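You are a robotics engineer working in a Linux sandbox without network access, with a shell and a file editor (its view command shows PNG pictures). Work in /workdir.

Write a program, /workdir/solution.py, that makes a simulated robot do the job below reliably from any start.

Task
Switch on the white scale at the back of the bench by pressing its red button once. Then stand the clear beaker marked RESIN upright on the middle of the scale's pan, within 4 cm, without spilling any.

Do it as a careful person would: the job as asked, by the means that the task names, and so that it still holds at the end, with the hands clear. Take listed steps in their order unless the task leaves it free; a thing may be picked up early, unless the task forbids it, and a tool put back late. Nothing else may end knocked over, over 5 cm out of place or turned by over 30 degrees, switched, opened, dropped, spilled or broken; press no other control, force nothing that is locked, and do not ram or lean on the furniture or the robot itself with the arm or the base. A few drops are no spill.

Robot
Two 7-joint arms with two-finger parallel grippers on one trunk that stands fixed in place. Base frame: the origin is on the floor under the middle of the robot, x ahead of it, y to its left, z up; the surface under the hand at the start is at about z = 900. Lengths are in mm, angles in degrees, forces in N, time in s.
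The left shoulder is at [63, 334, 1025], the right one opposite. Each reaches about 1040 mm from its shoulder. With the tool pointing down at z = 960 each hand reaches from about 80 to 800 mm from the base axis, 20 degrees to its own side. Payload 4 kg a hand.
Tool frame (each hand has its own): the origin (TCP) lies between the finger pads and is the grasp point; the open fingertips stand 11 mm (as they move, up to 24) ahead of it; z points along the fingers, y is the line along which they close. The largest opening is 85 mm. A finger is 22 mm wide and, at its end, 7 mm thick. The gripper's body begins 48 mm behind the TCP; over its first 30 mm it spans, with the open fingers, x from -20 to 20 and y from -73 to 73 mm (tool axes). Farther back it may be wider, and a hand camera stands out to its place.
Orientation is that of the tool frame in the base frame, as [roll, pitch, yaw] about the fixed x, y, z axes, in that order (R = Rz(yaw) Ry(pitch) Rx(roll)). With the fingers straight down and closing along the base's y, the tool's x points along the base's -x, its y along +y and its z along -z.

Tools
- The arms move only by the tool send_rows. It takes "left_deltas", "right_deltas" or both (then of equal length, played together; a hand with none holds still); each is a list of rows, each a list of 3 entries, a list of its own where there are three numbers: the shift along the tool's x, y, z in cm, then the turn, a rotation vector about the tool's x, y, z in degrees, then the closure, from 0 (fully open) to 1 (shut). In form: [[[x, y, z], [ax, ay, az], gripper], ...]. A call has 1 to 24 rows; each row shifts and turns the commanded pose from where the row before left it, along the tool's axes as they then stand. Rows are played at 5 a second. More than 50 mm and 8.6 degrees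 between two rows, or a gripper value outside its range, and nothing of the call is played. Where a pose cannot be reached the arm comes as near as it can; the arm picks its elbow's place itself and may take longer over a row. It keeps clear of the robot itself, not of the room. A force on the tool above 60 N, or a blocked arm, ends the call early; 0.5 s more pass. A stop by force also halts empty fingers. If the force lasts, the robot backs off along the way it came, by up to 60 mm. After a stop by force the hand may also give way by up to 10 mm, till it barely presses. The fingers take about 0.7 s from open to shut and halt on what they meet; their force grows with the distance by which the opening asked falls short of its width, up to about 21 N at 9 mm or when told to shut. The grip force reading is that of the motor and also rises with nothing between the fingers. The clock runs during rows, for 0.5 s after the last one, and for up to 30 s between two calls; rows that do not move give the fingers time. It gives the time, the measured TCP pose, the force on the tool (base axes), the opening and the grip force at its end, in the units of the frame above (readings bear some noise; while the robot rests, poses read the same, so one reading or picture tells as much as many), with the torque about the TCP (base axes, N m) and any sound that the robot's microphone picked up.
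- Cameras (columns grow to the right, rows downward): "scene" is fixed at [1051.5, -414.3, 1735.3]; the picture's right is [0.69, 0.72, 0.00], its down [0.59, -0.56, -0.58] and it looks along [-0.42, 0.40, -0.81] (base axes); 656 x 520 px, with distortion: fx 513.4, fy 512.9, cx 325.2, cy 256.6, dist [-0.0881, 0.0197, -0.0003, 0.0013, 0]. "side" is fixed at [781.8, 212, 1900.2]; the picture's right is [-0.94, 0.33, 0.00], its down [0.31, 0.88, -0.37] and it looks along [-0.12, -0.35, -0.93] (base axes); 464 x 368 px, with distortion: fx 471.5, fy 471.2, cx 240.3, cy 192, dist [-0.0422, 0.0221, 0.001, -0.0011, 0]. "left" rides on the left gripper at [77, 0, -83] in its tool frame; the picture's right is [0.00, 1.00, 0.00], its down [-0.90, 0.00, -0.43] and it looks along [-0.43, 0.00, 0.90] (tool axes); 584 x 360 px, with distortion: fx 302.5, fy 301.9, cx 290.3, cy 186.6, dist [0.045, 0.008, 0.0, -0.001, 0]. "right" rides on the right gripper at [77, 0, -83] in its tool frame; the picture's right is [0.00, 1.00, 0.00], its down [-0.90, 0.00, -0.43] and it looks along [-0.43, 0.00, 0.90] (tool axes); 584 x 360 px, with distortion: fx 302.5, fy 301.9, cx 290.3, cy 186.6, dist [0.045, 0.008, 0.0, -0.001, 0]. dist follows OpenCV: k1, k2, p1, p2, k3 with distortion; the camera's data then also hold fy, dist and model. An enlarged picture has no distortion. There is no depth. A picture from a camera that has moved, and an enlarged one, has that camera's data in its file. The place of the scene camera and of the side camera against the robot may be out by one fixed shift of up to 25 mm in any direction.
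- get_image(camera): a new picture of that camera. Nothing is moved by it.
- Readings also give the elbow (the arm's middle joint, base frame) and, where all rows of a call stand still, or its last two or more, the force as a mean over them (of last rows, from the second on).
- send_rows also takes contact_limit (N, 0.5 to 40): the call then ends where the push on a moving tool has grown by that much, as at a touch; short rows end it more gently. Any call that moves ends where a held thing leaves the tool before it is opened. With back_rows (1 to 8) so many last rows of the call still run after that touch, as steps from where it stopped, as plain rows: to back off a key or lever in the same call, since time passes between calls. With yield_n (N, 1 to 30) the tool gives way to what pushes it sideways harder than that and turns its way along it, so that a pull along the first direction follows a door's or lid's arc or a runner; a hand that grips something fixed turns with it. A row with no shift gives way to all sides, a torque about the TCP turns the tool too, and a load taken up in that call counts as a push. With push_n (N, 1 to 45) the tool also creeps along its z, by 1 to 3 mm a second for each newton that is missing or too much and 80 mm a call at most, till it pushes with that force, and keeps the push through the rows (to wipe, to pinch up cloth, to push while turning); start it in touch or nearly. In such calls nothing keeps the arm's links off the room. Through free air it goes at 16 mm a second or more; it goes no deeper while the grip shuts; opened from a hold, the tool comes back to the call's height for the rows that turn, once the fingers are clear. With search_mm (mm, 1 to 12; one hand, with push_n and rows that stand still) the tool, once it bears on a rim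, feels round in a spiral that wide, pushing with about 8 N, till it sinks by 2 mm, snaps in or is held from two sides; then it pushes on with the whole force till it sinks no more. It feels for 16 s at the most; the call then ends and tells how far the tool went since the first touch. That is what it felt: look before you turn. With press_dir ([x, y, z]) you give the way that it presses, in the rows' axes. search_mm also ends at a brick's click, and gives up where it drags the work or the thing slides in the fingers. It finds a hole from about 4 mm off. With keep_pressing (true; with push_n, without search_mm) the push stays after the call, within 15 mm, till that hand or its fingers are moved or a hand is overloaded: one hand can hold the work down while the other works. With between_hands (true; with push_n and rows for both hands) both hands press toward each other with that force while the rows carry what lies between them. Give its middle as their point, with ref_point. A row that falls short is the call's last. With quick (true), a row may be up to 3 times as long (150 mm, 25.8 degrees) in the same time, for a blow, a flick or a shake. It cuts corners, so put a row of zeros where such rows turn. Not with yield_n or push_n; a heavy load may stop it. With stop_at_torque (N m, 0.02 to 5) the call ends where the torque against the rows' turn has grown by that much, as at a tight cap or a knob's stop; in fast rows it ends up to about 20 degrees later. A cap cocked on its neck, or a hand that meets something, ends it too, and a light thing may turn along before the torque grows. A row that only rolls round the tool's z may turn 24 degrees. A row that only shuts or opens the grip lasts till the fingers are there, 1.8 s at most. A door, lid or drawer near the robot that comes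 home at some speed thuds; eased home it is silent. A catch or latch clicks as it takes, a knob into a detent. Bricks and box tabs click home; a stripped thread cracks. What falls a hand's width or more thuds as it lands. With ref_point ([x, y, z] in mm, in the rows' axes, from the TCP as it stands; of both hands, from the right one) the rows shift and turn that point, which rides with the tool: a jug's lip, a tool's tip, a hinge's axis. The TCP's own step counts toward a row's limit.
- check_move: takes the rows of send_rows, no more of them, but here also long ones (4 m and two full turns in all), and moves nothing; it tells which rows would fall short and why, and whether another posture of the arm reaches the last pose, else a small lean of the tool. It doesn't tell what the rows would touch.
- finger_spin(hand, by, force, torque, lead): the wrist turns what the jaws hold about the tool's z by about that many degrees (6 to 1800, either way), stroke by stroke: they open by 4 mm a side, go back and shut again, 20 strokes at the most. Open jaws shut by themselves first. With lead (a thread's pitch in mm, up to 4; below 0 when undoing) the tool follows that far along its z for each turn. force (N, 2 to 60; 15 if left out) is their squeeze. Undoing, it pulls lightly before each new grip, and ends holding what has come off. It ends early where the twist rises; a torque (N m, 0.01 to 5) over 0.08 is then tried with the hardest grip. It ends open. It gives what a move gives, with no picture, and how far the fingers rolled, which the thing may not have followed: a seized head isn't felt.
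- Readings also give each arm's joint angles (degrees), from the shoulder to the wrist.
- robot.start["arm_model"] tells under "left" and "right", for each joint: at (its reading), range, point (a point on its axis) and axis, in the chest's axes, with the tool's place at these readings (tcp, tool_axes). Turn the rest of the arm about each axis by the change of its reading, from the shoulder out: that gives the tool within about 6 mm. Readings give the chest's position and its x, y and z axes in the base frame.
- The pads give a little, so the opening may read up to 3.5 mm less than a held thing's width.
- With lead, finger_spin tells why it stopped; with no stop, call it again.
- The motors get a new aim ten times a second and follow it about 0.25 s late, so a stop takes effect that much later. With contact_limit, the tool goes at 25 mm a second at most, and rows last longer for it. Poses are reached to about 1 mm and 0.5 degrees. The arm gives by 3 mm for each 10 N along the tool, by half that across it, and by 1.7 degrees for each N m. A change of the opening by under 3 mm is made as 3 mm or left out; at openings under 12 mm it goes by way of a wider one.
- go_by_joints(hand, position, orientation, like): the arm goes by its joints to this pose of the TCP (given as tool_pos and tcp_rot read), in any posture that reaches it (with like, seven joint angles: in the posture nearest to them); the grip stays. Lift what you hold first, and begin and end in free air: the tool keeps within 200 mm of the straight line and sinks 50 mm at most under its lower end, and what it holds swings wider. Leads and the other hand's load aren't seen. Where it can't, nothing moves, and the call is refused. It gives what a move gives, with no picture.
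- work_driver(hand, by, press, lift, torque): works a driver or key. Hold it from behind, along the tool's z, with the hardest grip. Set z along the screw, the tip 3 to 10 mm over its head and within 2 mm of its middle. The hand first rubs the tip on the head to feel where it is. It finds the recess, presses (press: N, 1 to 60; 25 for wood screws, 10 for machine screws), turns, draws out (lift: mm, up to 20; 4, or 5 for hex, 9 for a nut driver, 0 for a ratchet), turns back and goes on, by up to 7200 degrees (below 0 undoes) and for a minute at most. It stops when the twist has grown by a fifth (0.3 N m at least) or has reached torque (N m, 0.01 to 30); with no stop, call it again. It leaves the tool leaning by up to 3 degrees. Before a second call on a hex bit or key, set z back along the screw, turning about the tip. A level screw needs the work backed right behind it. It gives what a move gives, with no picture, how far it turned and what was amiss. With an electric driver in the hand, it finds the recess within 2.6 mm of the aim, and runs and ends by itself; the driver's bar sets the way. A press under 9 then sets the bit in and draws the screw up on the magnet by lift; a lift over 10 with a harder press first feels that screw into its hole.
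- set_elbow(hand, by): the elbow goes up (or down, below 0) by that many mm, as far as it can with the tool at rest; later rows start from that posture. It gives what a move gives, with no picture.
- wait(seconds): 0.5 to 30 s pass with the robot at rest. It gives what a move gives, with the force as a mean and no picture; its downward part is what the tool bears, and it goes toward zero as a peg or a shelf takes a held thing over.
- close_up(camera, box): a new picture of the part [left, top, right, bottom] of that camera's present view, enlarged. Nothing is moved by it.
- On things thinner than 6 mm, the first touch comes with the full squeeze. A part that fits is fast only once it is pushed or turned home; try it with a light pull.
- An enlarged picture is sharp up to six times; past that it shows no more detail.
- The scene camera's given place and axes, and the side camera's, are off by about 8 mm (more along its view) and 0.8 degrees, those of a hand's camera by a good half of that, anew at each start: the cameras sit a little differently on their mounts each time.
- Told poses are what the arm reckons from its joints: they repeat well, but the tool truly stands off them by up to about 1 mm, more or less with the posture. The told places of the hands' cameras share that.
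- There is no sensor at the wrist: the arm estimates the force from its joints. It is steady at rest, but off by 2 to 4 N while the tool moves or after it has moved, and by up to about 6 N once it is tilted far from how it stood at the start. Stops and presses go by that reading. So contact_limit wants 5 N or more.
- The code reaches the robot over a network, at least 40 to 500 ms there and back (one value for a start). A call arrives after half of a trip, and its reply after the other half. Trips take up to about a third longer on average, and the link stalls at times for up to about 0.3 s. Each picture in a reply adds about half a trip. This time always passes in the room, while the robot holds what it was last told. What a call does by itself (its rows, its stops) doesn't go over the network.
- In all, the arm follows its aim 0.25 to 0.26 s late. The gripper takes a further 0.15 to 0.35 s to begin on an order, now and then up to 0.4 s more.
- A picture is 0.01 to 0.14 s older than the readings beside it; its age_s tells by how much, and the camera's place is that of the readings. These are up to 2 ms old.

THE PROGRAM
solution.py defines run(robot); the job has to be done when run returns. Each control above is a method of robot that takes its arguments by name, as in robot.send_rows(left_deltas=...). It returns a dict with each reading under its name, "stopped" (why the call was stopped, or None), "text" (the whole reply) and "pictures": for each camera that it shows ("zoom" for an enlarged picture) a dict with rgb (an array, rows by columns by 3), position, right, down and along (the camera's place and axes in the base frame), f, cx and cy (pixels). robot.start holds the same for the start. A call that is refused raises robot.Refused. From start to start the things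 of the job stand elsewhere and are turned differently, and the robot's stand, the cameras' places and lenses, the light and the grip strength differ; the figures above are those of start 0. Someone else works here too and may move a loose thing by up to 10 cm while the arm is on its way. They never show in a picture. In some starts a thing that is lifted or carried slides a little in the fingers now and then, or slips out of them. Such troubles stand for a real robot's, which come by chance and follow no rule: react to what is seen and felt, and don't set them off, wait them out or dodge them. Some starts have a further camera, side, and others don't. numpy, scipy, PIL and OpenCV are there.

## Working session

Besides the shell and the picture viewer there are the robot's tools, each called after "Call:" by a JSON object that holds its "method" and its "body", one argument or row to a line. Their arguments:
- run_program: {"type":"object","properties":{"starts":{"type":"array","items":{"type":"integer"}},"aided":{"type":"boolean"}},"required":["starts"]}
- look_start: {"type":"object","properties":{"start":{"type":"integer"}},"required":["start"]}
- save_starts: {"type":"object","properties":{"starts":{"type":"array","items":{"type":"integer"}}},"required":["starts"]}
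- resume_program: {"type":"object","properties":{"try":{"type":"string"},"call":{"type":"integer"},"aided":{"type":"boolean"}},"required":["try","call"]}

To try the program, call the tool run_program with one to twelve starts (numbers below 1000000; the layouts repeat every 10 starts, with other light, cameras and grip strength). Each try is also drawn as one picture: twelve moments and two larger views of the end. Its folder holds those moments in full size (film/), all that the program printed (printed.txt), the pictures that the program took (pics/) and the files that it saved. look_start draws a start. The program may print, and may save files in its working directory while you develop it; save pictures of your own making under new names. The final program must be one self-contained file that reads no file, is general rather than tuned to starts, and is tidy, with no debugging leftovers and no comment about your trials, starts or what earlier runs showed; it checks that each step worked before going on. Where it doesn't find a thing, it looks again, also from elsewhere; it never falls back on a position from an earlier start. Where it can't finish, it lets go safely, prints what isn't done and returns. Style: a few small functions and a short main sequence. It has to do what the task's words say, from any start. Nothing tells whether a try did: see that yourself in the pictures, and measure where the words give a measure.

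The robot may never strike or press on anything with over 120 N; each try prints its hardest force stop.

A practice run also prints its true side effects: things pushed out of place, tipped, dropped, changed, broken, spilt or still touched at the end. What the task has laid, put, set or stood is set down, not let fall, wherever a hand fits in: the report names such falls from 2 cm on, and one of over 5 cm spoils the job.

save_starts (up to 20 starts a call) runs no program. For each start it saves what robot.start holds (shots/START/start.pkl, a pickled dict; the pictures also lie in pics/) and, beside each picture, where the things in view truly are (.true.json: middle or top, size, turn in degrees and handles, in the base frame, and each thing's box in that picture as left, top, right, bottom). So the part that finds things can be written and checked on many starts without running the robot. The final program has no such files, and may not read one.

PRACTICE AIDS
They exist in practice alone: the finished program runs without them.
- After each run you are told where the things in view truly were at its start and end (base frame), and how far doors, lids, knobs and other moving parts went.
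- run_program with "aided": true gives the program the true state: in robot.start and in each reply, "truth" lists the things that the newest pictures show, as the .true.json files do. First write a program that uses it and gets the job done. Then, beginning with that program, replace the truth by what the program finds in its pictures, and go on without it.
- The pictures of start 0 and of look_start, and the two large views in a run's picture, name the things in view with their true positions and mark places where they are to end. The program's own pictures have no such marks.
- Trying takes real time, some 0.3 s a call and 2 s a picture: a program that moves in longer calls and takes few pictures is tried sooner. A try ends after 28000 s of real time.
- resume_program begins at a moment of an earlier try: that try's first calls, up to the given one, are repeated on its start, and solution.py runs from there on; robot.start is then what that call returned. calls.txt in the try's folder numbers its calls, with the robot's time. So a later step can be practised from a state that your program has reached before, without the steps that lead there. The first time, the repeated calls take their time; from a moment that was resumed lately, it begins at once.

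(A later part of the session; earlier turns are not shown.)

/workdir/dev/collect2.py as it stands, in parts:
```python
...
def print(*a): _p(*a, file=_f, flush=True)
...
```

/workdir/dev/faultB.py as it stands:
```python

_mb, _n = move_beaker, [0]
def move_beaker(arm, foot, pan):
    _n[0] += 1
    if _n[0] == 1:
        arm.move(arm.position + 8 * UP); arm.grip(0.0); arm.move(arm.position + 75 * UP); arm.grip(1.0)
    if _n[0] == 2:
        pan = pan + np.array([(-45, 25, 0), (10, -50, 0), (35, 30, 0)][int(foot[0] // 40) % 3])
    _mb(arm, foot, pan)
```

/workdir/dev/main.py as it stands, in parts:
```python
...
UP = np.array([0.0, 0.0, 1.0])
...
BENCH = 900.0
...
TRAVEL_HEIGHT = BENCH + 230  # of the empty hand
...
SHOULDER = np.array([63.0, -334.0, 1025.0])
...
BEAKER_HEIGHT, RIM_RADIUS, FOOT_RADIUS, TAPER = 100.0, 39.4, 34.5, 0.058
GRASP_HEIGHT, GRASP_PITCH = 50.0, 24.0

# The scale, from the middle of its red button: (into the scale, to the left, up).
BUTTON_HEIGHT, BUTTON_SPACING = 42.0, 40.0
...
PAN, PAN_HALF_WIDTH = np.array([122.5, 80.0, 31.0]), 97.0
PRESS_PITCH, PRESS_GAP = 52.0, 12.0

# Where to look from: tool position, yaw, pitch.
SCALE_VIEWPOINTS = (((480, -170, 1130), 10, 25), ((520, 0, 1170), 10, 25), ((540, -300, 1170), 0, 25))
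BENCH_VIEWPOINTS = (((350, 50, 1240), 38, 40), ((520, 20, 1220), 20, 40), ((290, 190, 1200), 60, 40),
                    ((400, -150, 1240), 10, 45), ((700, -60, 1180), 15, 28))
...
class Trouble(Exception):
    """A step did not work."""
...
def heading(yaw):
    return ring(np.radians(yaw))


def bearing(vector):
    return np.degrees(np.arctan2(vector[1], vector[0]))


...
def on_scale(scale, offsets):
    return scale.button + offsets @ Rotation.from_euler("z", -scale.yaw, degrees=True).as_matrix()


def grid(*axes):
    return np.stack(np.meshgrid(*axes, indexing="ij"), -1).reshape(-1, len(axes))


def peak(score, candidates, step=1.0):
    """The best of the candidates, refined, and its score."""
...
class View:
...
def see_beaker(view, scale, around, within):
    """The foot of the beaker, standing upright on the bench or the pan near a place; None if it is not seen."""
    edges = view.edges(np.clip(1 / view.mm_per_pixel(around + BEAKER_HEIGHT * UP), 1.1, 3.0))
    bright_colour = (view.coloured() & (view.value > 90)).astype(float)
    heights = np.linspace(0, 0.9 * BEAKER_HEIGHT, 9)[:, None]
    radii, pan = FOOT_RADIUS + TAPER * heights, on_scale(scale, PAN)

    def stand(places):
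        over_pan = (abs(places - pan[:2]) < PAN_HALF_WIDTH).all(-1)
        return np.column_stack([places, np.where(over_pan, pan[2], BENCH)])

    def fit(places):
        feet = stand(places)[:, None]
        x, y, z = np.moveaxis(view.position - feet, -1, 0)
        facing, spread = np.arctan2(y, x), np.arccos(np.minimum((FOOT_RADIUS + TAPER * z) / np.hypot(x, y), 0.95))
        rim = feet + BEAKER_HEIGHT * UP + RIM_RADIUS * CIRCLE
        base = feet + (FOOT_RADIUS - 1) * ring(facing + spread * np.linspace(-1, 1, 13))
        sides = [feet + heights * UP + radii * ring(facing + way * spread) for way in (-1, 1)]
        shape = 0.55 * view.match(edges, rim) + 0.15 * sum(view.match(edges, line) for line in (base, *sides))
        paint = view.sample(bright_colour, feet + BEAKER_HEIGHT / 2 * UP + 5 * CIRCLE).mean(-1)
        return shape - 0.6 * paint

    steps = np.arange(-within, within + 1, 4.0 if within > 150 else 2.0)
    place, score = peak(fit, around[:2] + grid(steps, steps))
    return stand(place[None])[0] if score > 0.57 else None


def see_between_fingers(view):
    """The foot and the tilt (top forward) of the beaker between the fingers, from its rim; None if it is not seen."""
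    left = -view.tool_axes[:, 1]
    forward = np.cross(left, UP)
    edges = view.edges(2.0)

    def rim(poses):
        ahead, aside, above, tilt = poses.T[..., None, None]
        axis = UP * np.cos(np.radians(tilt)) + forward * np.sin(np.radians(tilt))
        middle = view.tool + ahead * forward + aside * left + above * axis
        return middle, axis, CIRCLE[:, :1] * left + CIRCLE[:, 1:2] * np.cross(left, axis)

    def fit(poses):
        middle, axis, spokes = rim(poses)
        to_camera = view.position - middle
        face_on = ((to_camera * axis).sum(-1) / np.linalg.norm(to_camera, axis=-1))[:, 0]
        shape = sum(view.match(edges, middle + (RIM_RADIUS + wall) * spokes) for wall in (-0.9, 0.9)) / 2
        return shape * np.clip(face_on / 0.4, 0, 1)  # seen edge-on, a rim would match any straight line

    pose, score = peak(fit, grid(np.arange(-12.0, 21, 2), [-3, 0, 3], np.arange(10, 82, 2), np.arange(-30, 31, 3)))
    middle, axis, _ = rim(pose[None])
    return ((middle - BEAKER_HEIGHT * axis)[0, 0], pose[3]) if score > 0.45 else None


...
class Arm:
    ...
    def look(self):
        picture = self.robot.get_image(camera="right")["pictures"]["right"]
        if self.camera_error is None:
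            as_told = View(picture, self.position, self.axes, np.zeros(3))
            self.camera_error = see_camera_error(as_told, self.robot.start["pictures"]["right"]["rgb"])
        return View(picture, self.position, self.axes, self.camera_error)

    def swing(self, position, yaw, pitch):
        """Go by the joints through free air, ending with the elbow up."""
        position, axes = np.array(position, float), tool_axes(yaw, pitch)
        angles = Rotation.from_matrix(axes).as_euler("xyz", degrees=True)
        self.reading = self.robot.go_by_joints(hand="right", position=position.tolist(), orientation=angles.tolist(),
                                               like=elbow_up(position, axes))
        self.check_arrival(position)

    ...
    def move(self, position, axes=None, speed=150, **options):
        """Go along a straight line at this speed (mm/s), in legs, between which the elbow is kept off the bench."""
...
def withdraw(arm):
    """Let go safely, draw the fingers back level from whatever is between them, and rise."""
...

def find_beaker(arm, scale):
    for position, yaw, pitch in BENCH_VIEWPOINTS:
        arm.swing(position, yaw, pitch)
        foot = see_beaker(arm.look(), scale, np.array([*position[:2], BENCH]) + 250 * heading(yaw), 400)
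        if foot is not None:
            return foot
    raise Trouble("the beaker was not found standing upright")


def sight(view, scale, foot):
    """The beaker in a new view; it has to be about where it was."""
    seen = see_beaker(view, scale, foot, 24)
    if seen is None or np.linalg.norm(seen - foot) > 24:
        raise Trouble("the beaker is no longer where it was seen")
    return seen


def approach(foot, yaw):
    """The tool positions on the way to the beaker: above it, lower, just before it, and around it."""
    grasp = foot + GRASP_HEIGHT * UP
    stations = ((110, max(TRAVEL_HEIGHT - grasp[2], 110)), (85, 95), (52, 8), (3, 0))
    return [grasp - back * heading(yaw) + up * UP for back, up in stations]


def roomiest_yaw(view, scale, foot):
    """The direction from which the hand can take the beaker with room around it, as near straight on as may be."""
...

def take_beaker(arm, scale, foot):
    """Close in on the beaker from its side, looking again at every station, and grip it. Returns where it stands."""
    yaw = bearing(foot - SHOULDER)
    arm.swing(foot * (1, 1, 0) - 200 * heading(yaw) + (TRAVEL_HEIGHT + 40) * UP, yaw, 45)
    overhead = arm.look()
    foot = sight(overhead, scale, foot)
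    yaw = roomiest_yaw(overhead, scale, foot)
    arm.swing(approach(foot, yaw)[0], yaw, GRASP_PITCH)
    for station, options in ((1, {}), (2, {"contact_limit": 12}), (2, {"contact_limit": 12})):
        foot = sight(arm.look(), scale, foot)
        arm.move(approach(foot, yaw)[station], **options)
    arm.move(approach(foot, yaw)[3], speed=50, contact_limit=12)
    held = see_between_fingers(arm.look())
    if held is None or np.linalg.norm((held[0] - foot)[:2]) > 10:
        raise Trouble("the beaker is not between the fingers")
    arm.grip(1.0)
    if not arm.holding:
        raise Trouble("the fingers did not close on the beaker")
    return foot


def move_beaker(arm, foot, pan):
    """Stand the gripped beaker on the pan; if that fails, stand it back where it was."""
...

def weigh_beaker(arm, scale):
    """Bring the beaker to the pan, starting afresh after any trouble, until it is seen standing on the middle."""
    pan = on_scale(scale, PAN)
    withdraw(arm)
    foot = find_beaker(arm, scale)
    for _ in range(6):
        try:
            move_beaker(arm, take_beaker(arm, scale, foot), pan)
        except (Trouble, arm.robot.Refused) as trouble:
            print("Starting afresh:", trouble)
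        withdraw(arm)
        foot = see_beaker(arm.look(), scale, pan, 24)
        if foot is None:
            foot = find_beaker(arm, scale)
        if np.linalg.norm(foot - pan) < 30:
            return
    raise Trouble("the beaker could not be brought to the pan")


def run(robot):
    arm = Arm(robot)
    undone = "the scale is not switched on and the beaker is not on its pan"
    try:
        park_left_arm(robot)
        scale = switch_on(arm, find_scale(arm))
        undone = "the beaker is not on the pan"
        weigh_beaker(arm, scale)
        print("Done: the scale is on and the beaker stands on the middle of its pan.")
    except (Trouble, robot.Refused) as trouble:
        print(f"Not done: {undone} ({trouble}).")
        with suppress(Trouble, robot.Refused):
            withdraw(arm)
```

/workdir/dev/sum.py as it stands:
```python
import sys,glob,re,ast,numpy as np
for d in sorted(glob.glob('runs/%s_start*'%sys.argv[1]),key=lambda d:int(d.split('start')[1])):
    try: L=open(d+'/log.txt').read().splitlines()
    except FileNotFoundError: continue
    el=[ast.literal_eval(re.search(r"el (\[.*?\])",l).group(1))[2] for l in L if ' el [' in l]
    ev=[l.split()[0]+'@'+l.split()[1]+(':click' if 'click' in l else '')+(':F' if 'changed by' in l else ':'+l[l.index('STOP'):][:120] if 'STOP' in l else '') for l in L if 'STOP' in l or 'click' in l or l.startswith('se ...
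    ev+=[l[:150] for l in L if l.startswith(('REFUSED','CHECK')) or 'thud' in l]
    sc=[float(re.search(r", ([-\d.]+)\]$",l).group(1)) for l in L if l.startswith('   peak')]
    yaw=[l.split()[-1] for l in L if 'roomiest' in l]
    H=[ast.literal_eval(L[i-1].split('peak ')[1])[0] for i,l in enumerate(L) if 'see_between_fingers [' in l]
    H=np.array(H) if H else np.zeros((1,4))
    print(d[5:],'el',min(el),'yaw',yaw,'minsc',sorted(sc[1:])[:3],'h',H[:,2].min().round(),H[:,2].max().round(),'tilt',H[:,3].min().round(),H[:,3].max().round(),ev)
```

```bash
cd /workdir && python dev/sum.py 013
```

```text
013_start61 el 1131.0 yaw ['53.08', '53.1', '53.13'] minsc [0.0, 0.0, 0.66] h 40.0 50.0 tilt -2.0 2.0 ['send_rows@25.9:click:F', 'set_elbow@119.6', 'send_rows@143.1:F']
013_start65 el 1292.9 yaw ['51.98', '52.02', '21.39'] minsc [0.0, 0.22, 0.48] h 49.0 51.0 tilt -2.0 0.0 ['send_rows@26.8:click:F', 'send_rows@132.1:F', 'send_rows@183.3:F']
013_start67 el 1288.9 yaw ['61.13', '61.08', '21.49'] minsc [0.0, 0.26, 0.42] h 31.0 50.0 tilt -12.0 17.0 ['send_rows@25.2:click:F', 'send_rows@127.7:F']
013_start69 el 1184.0 yaw ['64.72', '64.73'] minsc [0.0, 0.0, 0.0] h 48.0 51.0 tilt -2.0 4.0 ['send_rows@26.3:click:F', 'send_rows@139.4:F']
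```

```bash
cd /workdir && f() { grep -v -e see_between | sed 's/ F \[.*\] q/ q/' | cut -c1-165; }; awk '/139.4/{p=1} p' runs/013_start69/log.txt | f | sed -n '5,28p'; echo; grep -B7 -A8 set_elbow runs/013_start61/log.txt | f | grep -v peak; echo; grep -A1 beaker_in_hand runs/013_start67/log.txt | grep -v '^--' | paste - - | cut -c1-120
```

```text
send_rows 144.2 [937.4, -30.0, 1032.8] [179.8, -66.0, 19.4] q [17, 56, -5, 53, 23, 5, -19] el [395.0, -235.0, 1260.8] op 85.2 0.1  None
send_rows 145.8 [890.0, -46.4, 1130.2] [179.4, -65.7, 19.7] q [15, 44, -9, 60, 22, 12, -17] el [342.9, -260.9, 1329.0] op 85.2 0.1  None
PIC 25 weigh_beaker ([994.0, -10.0, 1023.0], 0)
   peak [[978.3, -20.83], 0.22]
go_by_joints 149.2 [349.5, 50.3, 1240.1] [-180.0, -50.2, 37.9] q [63, -8, -2, 98, 29, 47, -40] el [38.0, -385.0, 1441.0] op 85.2 0.1  None
PIC 26 find_beaker ([994.0, -10.0, 1023.0], 0)
   peak [[761.78, -72.64], 0.41]
go_by_joints 152.6 [520.3, 19.9, 1220.0] [-179.8, -50.0, 19.9] q [53, 6, 5, 88, 30, 43, -42] el [91.0, -298.0, 1442.9] op 85.2 0.1  None
PIC 27 find_beaker ([994.0, -10.0, 1023.0], 0)
   peak [[602.38, 336.72], 0.49]
go_by_joints 155.9 [289.8, 190.2, 1200.5] [179.7, -49.9, 60.1] q [70, 3, -1, 95, 15, 33, -20] el [73.0, -310.0, 1445.0] op 85.2 0.0  None
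PIC 28 find_beaker ([994.0, -10.0, 1023.0], 0)
   peak [[620.66, 426.37], 0.41]
go_by_joints 159.3 [400.1, -150.6, 1240.4] [-180.0, -45.3, 10.0] q [47, -17, -1, 102, 30, 61, -44] el [-22.0, -425.0, 1427.0] op 85.2 0.1  None
PIC 29 find_beaker ([994.0, -10.0, 1023.0], 0)
   peak [[538.37, -145.98], 0.69]
go_by_joints 163.6 [351.8, -219.5, 1170.4] [-179.9, -45.0, 21.3] q [22, -32, 1, 121, 0, 46, 1] el [-144.0, -415.9, 1382.8] op 85.2 0.0  None
PIC 30 take_beaker ([994.0, -10.0, 1023.0], 0)
   peak [[541.81, -152.26], 0.35]
PIC 31 weigh_beaker ([994.0, -10.0, 1023.0], 0)
   peak [[933.04, -66.09], 0.0]
go_by_joints 167.1 [349.8, 50.5, 1240.0] [179.6, -50.0, 38.3] q [64, -8, -2, 98, 29, 47, -40] el [39.9, -384.0, 1442.0] op 85.2 0.1  None
PIC 32 find_beaker ([994.0, -10.0, 1023.0], 0)
   peak [[761.44, -72.95], 0.4]

send_rows 117.0 [987.8, 37.1, 1059.3] [179.9, -65.5, 21.9] q [21, 75, -12, 5, 12, 34, 0] el [441.8, -189.0, 1132.0] op 75.6 26.6  None
send_rows 117.7 [986.9, 35.7, 1088.7] [179.5, -67.0, 22.3] q [21, 75, -12, 1, 12, 37, 1] el [441.0, -188.0, 1133.9] op 75.6 26.4  None
PIC 21 beaker_in_hand ([991.0, 37.0, 1083.0], 1)
set_elbow 119.6 [987.0, 36.3, 1082.1] [179.5, -66.6, 22.3] q [21, 76, -12, 1, 12, 37, 1] el [440.9, -186.9, 1131.0] op 75.6 26.5  None
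send_rows 122.3 [833.6, 77.1, 1088.6] [-179.9, -67.1, 30.9] q [21, 46, -10, 66, 11, 2, -3] el [341.1, -227.1, 1321.2] op 75.6 26.5  None
PIC 22 beaker_in_hand ([838.0, 79.0, 1082.0], 1)
send_rows 126.2 [680.4, 118.8, 1090.4] [-179.4, -67.1, 39.3] q [26, 32, -11, 92, 10, -10, -3] el [262.0, -235.9, 1382.0] op 75.6 26.6  None
PIC 23 beaker_in_hand ([684.0, 122.0, 1084.0], 1)

PIC 16 beaker_in_hand ([378.0, 239.0, 950.0], 0)	   peak [[1.58, -1.3, 49.65, 2.24], 0.7]
PIC 17 beaker_in_hand ([378.0, 237.0, 1051.0], 2)	   peak [[3.27, -0.59, 38.8, -2.29], 0.59]
PIC 18 beaker_in_hand ([519.0, 162.0, 1063.0], 2)	   peak [[2.16, -1.11, 40.66, 3.85], 0.62]
PIC 19 beaker_in_hand ([663.0, 89.0, 1062.0], 2)	   peak [[22.64, -3.72, 31.35, 16.55], 0.57]
PIC 20 beaker_in_hand ([795.0, 9.0, 1065.0], 12)	   peak [[3.01, -1.01, 39.64, -11.75], 0.66]
PIC 21 beaker_in_hand ([861.0, -18.0, 1067.0], 2)	   peak [[5.49, -0.29, 40.29, -3.05], 0.65]
PIC 22 beaker_in_hand ([861.0, -18.0, 1066.0], 2)	   peak [[5.7, -0.24, 39.73, -2.97], 0.65]
PIC 23 beaker_in_hand ([861.0, -18.0, 1024.0], 2)	   peak [[5.77, -0.18, 40.03, -3.14], 0.71]
PIC 32 beaker_in_hand ([861.0, -19.0, 1023.0], 0)	   peak [[4.02, -0.77, 50.06, 0.88], 0.73]
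PIC 33 beaker_in_hand ([861.0, -19.0, 1059.0], 0)	   peak [[3.9, -0.74, 49.49, 0.83], 0.69]
PIC 34 beaker_in_hand ([908.0, -41.0, 1061.0], 0)	   peak [[3.92, -0.79, 49.99, 0.61], 0.7]
PIC 35 beaker_in_hand ([908.0, -41.0, 1061.0], 0)	   peak [[3.87, -0.75, 50.29, 0.57], 0.7]
PIC 36 beaker_in_hand ([908.0, -41.0, 1023.0], 0)	   peak [[3.98, -0.74, 49.84, 0.48], 0.7]
```

```bash
cd /workdir && python - <<'E'
s=open('dev/main.py').read()
def rep(a,b,new):
    global s
    i=s.index(a); j=s.index(b,i)
    s=s[:i]+new+s[j:]
rep("    steps = np.arange(-within","def see_between_fingers",'''    steps = np.arange(-within, within + 1, 4.0 if within > 150 else 2.0)
    place, score = peak(fit, around[:2] + grid(steps, steps))
    return stand(place[None])[0] if score > 0.57 and np.linalg.norm(place - around[:2]) < within else None


''')
rep("        return shape * np.clip(face_on","    middle, axis, _ = rim(pose[None])",'''        # Seen edge-on, a rim would match any straight line; far from the pads, it could not be held.
        return shape * np.clip(face_on / 0.4, 0, 1) - 0.001 * (poses[:, 0] - GRASP_SHORT) ** 2

    pose, score = peak(fit, grid(np.arange(-7.0, 16, 2), [-3, 0, 3], np.arange(10, 82, 2), np.arange(-30, 31, 3)))
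''')
s=s.replace("GRASP_HEIGHT, GRASP_PITCH = 50.0, 24.0\n","GRASP_HEIGHT, GRASP_PITCH = 50.0, 24.0\nGRASP_SHORT = 3.0  # the TCP stops this far before the beaker's axis\n").replace("(52, 8), (3, 0))","(52, 8), (GRASP_SHORT, 0))")
rep("def find_beaker","def approach",'''def find_beaker(arm, scale):
    """The beaker's foot, seen from afar and confirmed from overhead, and that overhead view."""
    for position, yaw, pitch in 2 * BENCH_VIEWPOINTS:
        arm.swing(position, yaw, pitch)
        foot = see_beaker(arm.look(), scale, np.array([*position[:2], BENCH]) + 250 * heading(yaw), 420)
        if foot is None:
            continue
        yaw = bearing(foot - SHOULDER)
        arm.swing(foot * (1, 1, 0) - 200 * heading(yaw) + (TRAVEL_HEIGHT + 40) * UP, yaw, 45)
        overhead = arm.look()
        foot = see_beaker(overhead, scale, foot, 30)
        if foot is not None:
            return foot, overhead
    raise Trouble("the beaker was not found standing upright")


''')
rep("def take_beaker","    arm.move(approach(foot, yaw)[3]",'''def take_beaker(arm, scale, foot, yaw):
    """Close in on the beaker from its side, looking again at every station, and grip it. Returns where it stands."""
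    arm.swing(approach(foot, yaw)[0], yaw, GRASP_PITCH)
    for station, options in ((1, {}), (2, {"contact_limit": 12}), (2, {"contact_limit": 12})):
        foot = see_beaker(arm.look(), scale, foot, 24)
        if foot is None:
            raise Trouble("the beaker is no longer where it was seen")
        arm.move(approach(foot, yaw)[station], **options)
''')
rep("def weigh_beaker","def run",'''def weigh_beaker(arm, scale):
    """Bring the beaker to the pan, starting afresh after any trouble, until it is seen standing on the middle."""
    pan = on_scale(scale, PAN)
    for _ in range(6):
        foot, overhead = find_beaker(arm, scale)
        if np.linalg.norm(foot - pan) < ON_MIDDLE:
            return
        try:
            foot = take_beaker(arm, scale, foot, roomiest_yaw(overhead, scale, foot))
            move_beaker(arm, foot, pan)
        except (Trouble, arm.robot.Refused) as trouble:
            print("Starting afresh:", trouble)
        withdraw(arm)
        if see_beaker(arm.look(), scale, pan, ON_MIDDLE) is not None:
            return
    raise Trouble("the beaker could not be brought to the pan")


''')
s=s.replace('''        undone = "the beaker is not on the pan"
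''','''        undone = "the beaker is not on the pan"
        withdraw(arm)
''')
s=s.replace("PRESS_PITCH, PRESS_GAP = 52.0, 12.0\n","PRESS_PITCH, PRESS_GAP = 52.0, 12.0\nON_MIDDLE = 28  # the 4 cm allowed, less what the camera may be off\n")
open('dev/main.py','w').write(s)
E
cat dev/main.py dev/wrap.py dev/faultB.py > solution.py; sed -i 's/(35, 30, 0)/(-10, 50, 0)/' solution.py; awk 'length>120{print FILENAME": "FNR}' dev/main.py; python -m pyflakes dev/main.py 2>&1 | head
```

```text
python3.13: No module named pyflakes
```

Call:
{"method": "run_program", "body": {
  "starts": [69,67,70],
  "aided": true
}}

```text
start 69: the program ran to its end; ended at 35 s after 21 calls; force stops 0; side effects: none; picture: runs/014_start69/film.png
truly, at the start (base frame, mm): parts scale power button middle [832.0, -120.0, 942.0], slid to -0.0 (shut 0.0, open 4.0); resin cup middle [337.0, 250.0, 950.0], turned -23.0 degrees; parts scale pan top [955.0, -40.0, 973.0], turned -90.0 degrees; brake disc middle [580.0, -143.0, 902.0], turned -90.0 degrees; yellow valve spring retainer middle [580.0, 320.0, 955.0], slid to -0.0 (shut 0.0, open 16.0); valve spring middle [580.0, 320.0, 917.0], turned 90.0 degrees; finished parts bin middle [650.0, 27.0, 937.0], turned -90.0 degrees; blue valve spring retainer middle [655.0, 320.0, 955.0], slid to -0.0 (shut 0.0, open 16.0); valve spring middle [655.0, 320.0, 917.0], turned 90.0 degrees
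truly, at the end (base frame, mm): parts scale power button middle [832.0, -120.0, 942.0], slid to -0.0 (shut 0.0, open 4.0); resin cup middle [337.0, 250.0, 950.0], turned -23.0 degrees; parts scale pan top [955.0, -40.0, 973.0], turned -90.0 degrees; brake disc middle [580.0, -143.0, 902.0], turned -90.0 degrees; finished parts bin middle [650.0, 27.0, 937.0], turned -90.0 degrees; parts scale tare button middle [832.0, -80.0, 942.0], slid to -0.0 (shut 0.0, open 4.0); centre nut middle [790.0, -340.0, 1004.0], turned 90.0 degrees; brake disc middle [590.0, -443.0, 902.0], turned -90.0 degrees; screwdriver middle [350.0, 850.0, 912.0], turned -80.0 degrees
truly, parts that move: parts scale power button slides from 0 (shut) to 4 (open) mm: -0 at the start, -0 to 4 on the way, -0 at the end; yellow valve spring retainer slides from 0 (shut) to 16 (open) mm: -0 at the start, -0 to -0 on the way, -0 at the end; blue valve spring retainer slides from 0 (shut) to 16 (open) mm: -0 at the start, -0 to -0 on the way, -0 at the end; parts scale tare button slides from 0 (shut) to 4 (open) mm: -0 at the start, -0 to -0 on the way, -0 at the end; spring tester zero button slides from 0 (shut) to 4 (open) mm: -0 at the start, -0 to -0 on the way, -0 at the end; red valve spring retainer slides from 0 (shut) to 16 (open) mm: -0 at the start, -0 to -0 on the way, -0 at the end
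Not done: the beaker is not on the pan (it found no way there; nothing moved).

start 67: the program ran to its end; ended at 175 s after 129 calls; force stops 0; side effects: none; picture: runs/014_start67/film.png
truly, at the start (base frame, mm): parts scale power button middle [782.0, -120.0, 942.0], slid to -0.0 (shut 0.0, open 4.0); resin cup middle [377.0, 239.0, 950.0], turned 121.0 degrees; parts scale pan top [905.0, -40.0, 973.0], turned -90.0 degrees; brake disc middle [530.0, -208.0, 902.0], turned -90.0 degrees; yellow valve spring retainer middle [530.0, 320.0, 955.0], slid to -0.0 (shut 0.0, open 16.0); finished parts bin middle [600.0, -38.0, 937.0], turned -90.0 degrees; valve spring middle [530.0, 320.0, 917.0], turned 90.0 degrees; blue valve spring retainer middle [605.0, 320.0, 955.0], slid to -0.0 (shut 0.0, open 16.0); valve spring middle [605.0, 320.0, 917.0], turned 90.0 degrees; red valve spring retainer middle [680.0, 320.0, 955.0], slid to -0.0 (shut 0.0, open 16.0); red hub bearing middle [580.0, 430.0, 934.0], slid to 0.0 (shut 0.0, open 14.0)
truly, at the end (base frame, mm): parts scale power button middle [782.0, -120.0, 942.0], slid to -0.0 (shut 0.0, open 4.0); resin cup middle [910.0, -42.0, 1023.0], turned 71.0 degrees; parts scale pan top [905.0, -40.0, 973.0], turned -90.0 degrees; parts scale tare button middle [782.0, -80.0, 942.0], slid to -0.0 (shut 0.0, open 4.0); finished parts bin middle [600.0, -38.0, 937.0], turned -90.0 degrees; centre nut middle [740.0, -340.0, 1004.0], turned 90.0 degrees; spring tester lever middle [861.0, 238.0, 1291.0], turned to -0.0 degrees (shut 0.0, open 70.0); brake disc middle [530.0, -208.0, 902.0], turned -90.0 degrees; spring tester ram middle [885.0, 300.0, 1157.0], slid to -0.0 (shut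 0.0, open 75.0); spring tester zero button middle [793.0, 260.0, 924.0], slid to -0.0 (shut 0.0, open 4.0); gold hub bearing middle [540.0, 550.0, 934.0], slid to 0.0 (shut 0.0, open 14.0)
truly, parts that move: parts scale power button slides from 0 (shut) to 4 (open) mm: -0 at the start, -0 to 3.7 on the way, -0 at the end; yellow valve spring retainer slides from 0 (shut) to 16 (open) mm: -0 at the start, -0 to -0 on the way, -0 at the end; blue valve spring retainer slides from 0 (shut) to 16 (open) mm: -0 at the start, -0 to -0 on the way, -0 at the end; red valve spring retainer slides from 0 (shut) to 16 (open) mm: -0 at the start, -0 to -0 on the way, -0 at the end; red hub bearing slides from 0 (shut) to 14 (open) mm: 0 at the start, 0 to 0 on the way, 0 at the end; gold hub bearing slides from 0 (shut) to 14 (open) mm: 0 at the start, 0 to 0 on the way, 0 at the end; parts scale tare button slides from 0 (shut) to 4 (open) mm: -0 at the start, -0 to -0 on the way, -0 at the end; spring tester zero button slides from 0 (shut) to 4 (open) mm: -0 at the start, -0 to -0 on the way, -0 at the end
Starting afresh: the beaker left the fingers
Done: the scale is on and the beaker stands on the middle of its pan.

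start 70: the program ran to its end; ended at 190 s after 134 calls; force stops 0; side effects: none; picture: runs/014_start70/film.png
truly, at the start (base frame, mm): parts scale power button middle [832.0, -120.0, 942.0], slid to -0.0 (shut 0.0, open 4.0); resin cup middle [668.0, 64.0, 950.0], turned 17.0 degrees; parts scale pan top [955.0, -40.0, 973.0], turned -90.0 degrees; brake disc middle [580.0, -223.0, 902.0], turned -90.0 degrees; finished parts bin middle [650.0, -53.0, 937.0], turned -90.0 degrees; yellow valve spring retainer middle [580.0, 320.0, 955.0], slid to -0.0 (shut 0.0, open 16.0); valve spring middle [580.0, 320.0, 917.0], turned 90.0 degrees; blue valve spring retainer middle [655.0, 320.0, 955.0], slid to -0.0 (shut 0.0, open 16.0); centre nut middle [790.0, -340.0, 1004.0], turned 90.0 degrees; valve spring middle [655.0, 320.0, 917.0], turned 90.0 degrees
truly, at the end (base frame, mm): parts scale power button middle [832.0, -120.0, 942.0], slid to -0.0 (shut 0.0, open 4.0); resin cup middle [960.0, -39.0, 1023.0], turned 68.0 degrees; parts scale pan top [955.0, -40.0, 973.0], turned -90.0 degrees; parts scale tare button middle [832.0, -80.0, 942.0], slid to -0.0 (shut 0.0, open 4.0); finished parts bin middle [650.0, -53.0, 937.0], turned -90.0 degrees; centre nut middle [790.0, -340.0, 1004.0], turned 90.0 degrees; spring tester lever middle [911.0, 238.0, 1291.0], turned to -0.0 degrees (shut 0.0, open 70.0); spring tester ram middle [935.0, 300.0, 1157.0], slid to -0.0 (shut 0.0, open 75.0); brake disc middle [580.0, -223.0, 902.0], turned -90.0 degrees; spring tester zero button middle [843.0, 260.0, 924.0], slid to -0.0 (shut 0.0, open 4.0); red valve spring retainer middle [730.0, 320.0, 955.0], slid to -0.0 (shut 0.0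, open 16.0)
truly, parts that move: parts scale power button slides from 0 (shut) to 4 (open) mm: -0 at the start, -0 to 3.1 on the way, -0 at the end; yellow valve spring retainer slides from 0 (shut) to 16 (open) mm: -0 at the start, -0 to -0 on the way, -0 at the end; blue valve spring retainer slides from 0 (shut) to 16 (open) mm: -0 at the start, -0 to -0 on the way, -0 at the end; parts scale tare button slides from 0 (shut) to 4 (open) mm: -0 at the start, -0 to -0 on the way, -0 at the end; spring tester zero button slides from 0 (shut) to 4 (open) mm: -0 at the start, -0 to -0 on the way, -0 at the end; red valve spring retainer slides from 0 (shut) to 16 (open) mm: -0 at the start, -0 to -0 on the way, -0 at the end; red hub bearing slides from 0 (shut) to 14 (open) mm: 0 at the start, 0 to 0 on the way, 0 at the end; spring tester lever turns from 0 (shut) to 70 (open) degrees: -0 at the start, -0 to -0 on the way, -0 at the end
Starting afresh: the beaker left the fingers
Done: the scale is on and the beaker stands on the middle of its pan.
```

```bash
cd /workdir && python dev/sum.py 014
```

```text
014_start67 el 1287.9 yaw ['61.11', '60.93', '21.56'] minsc [0.0, 0.23, 0.45] h 48.0 51.0 tilt -3.0 4.0 ['send_rows@25.1:click:F', 'send_rows@124.3:F', 'send_rows@169.4:F']
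014_start69 el 1308.0 yaw [] minsc [0.72] h 0.0 0.0 tilt 0.0 0.0 ['send_rows@26.0:click:F', 'REFUSED go_by_joints it found no way there; nothing moved']
014_start70 el 1218.1 yaw ['-31.44', '-31.52', '15.23'] minsc [0.13, 0.19, 0.41] h 50.0 53.0 tilt -1.0 5.0 ['send_rows@25.5:click:F', 'send_rows@125.1:F']
```

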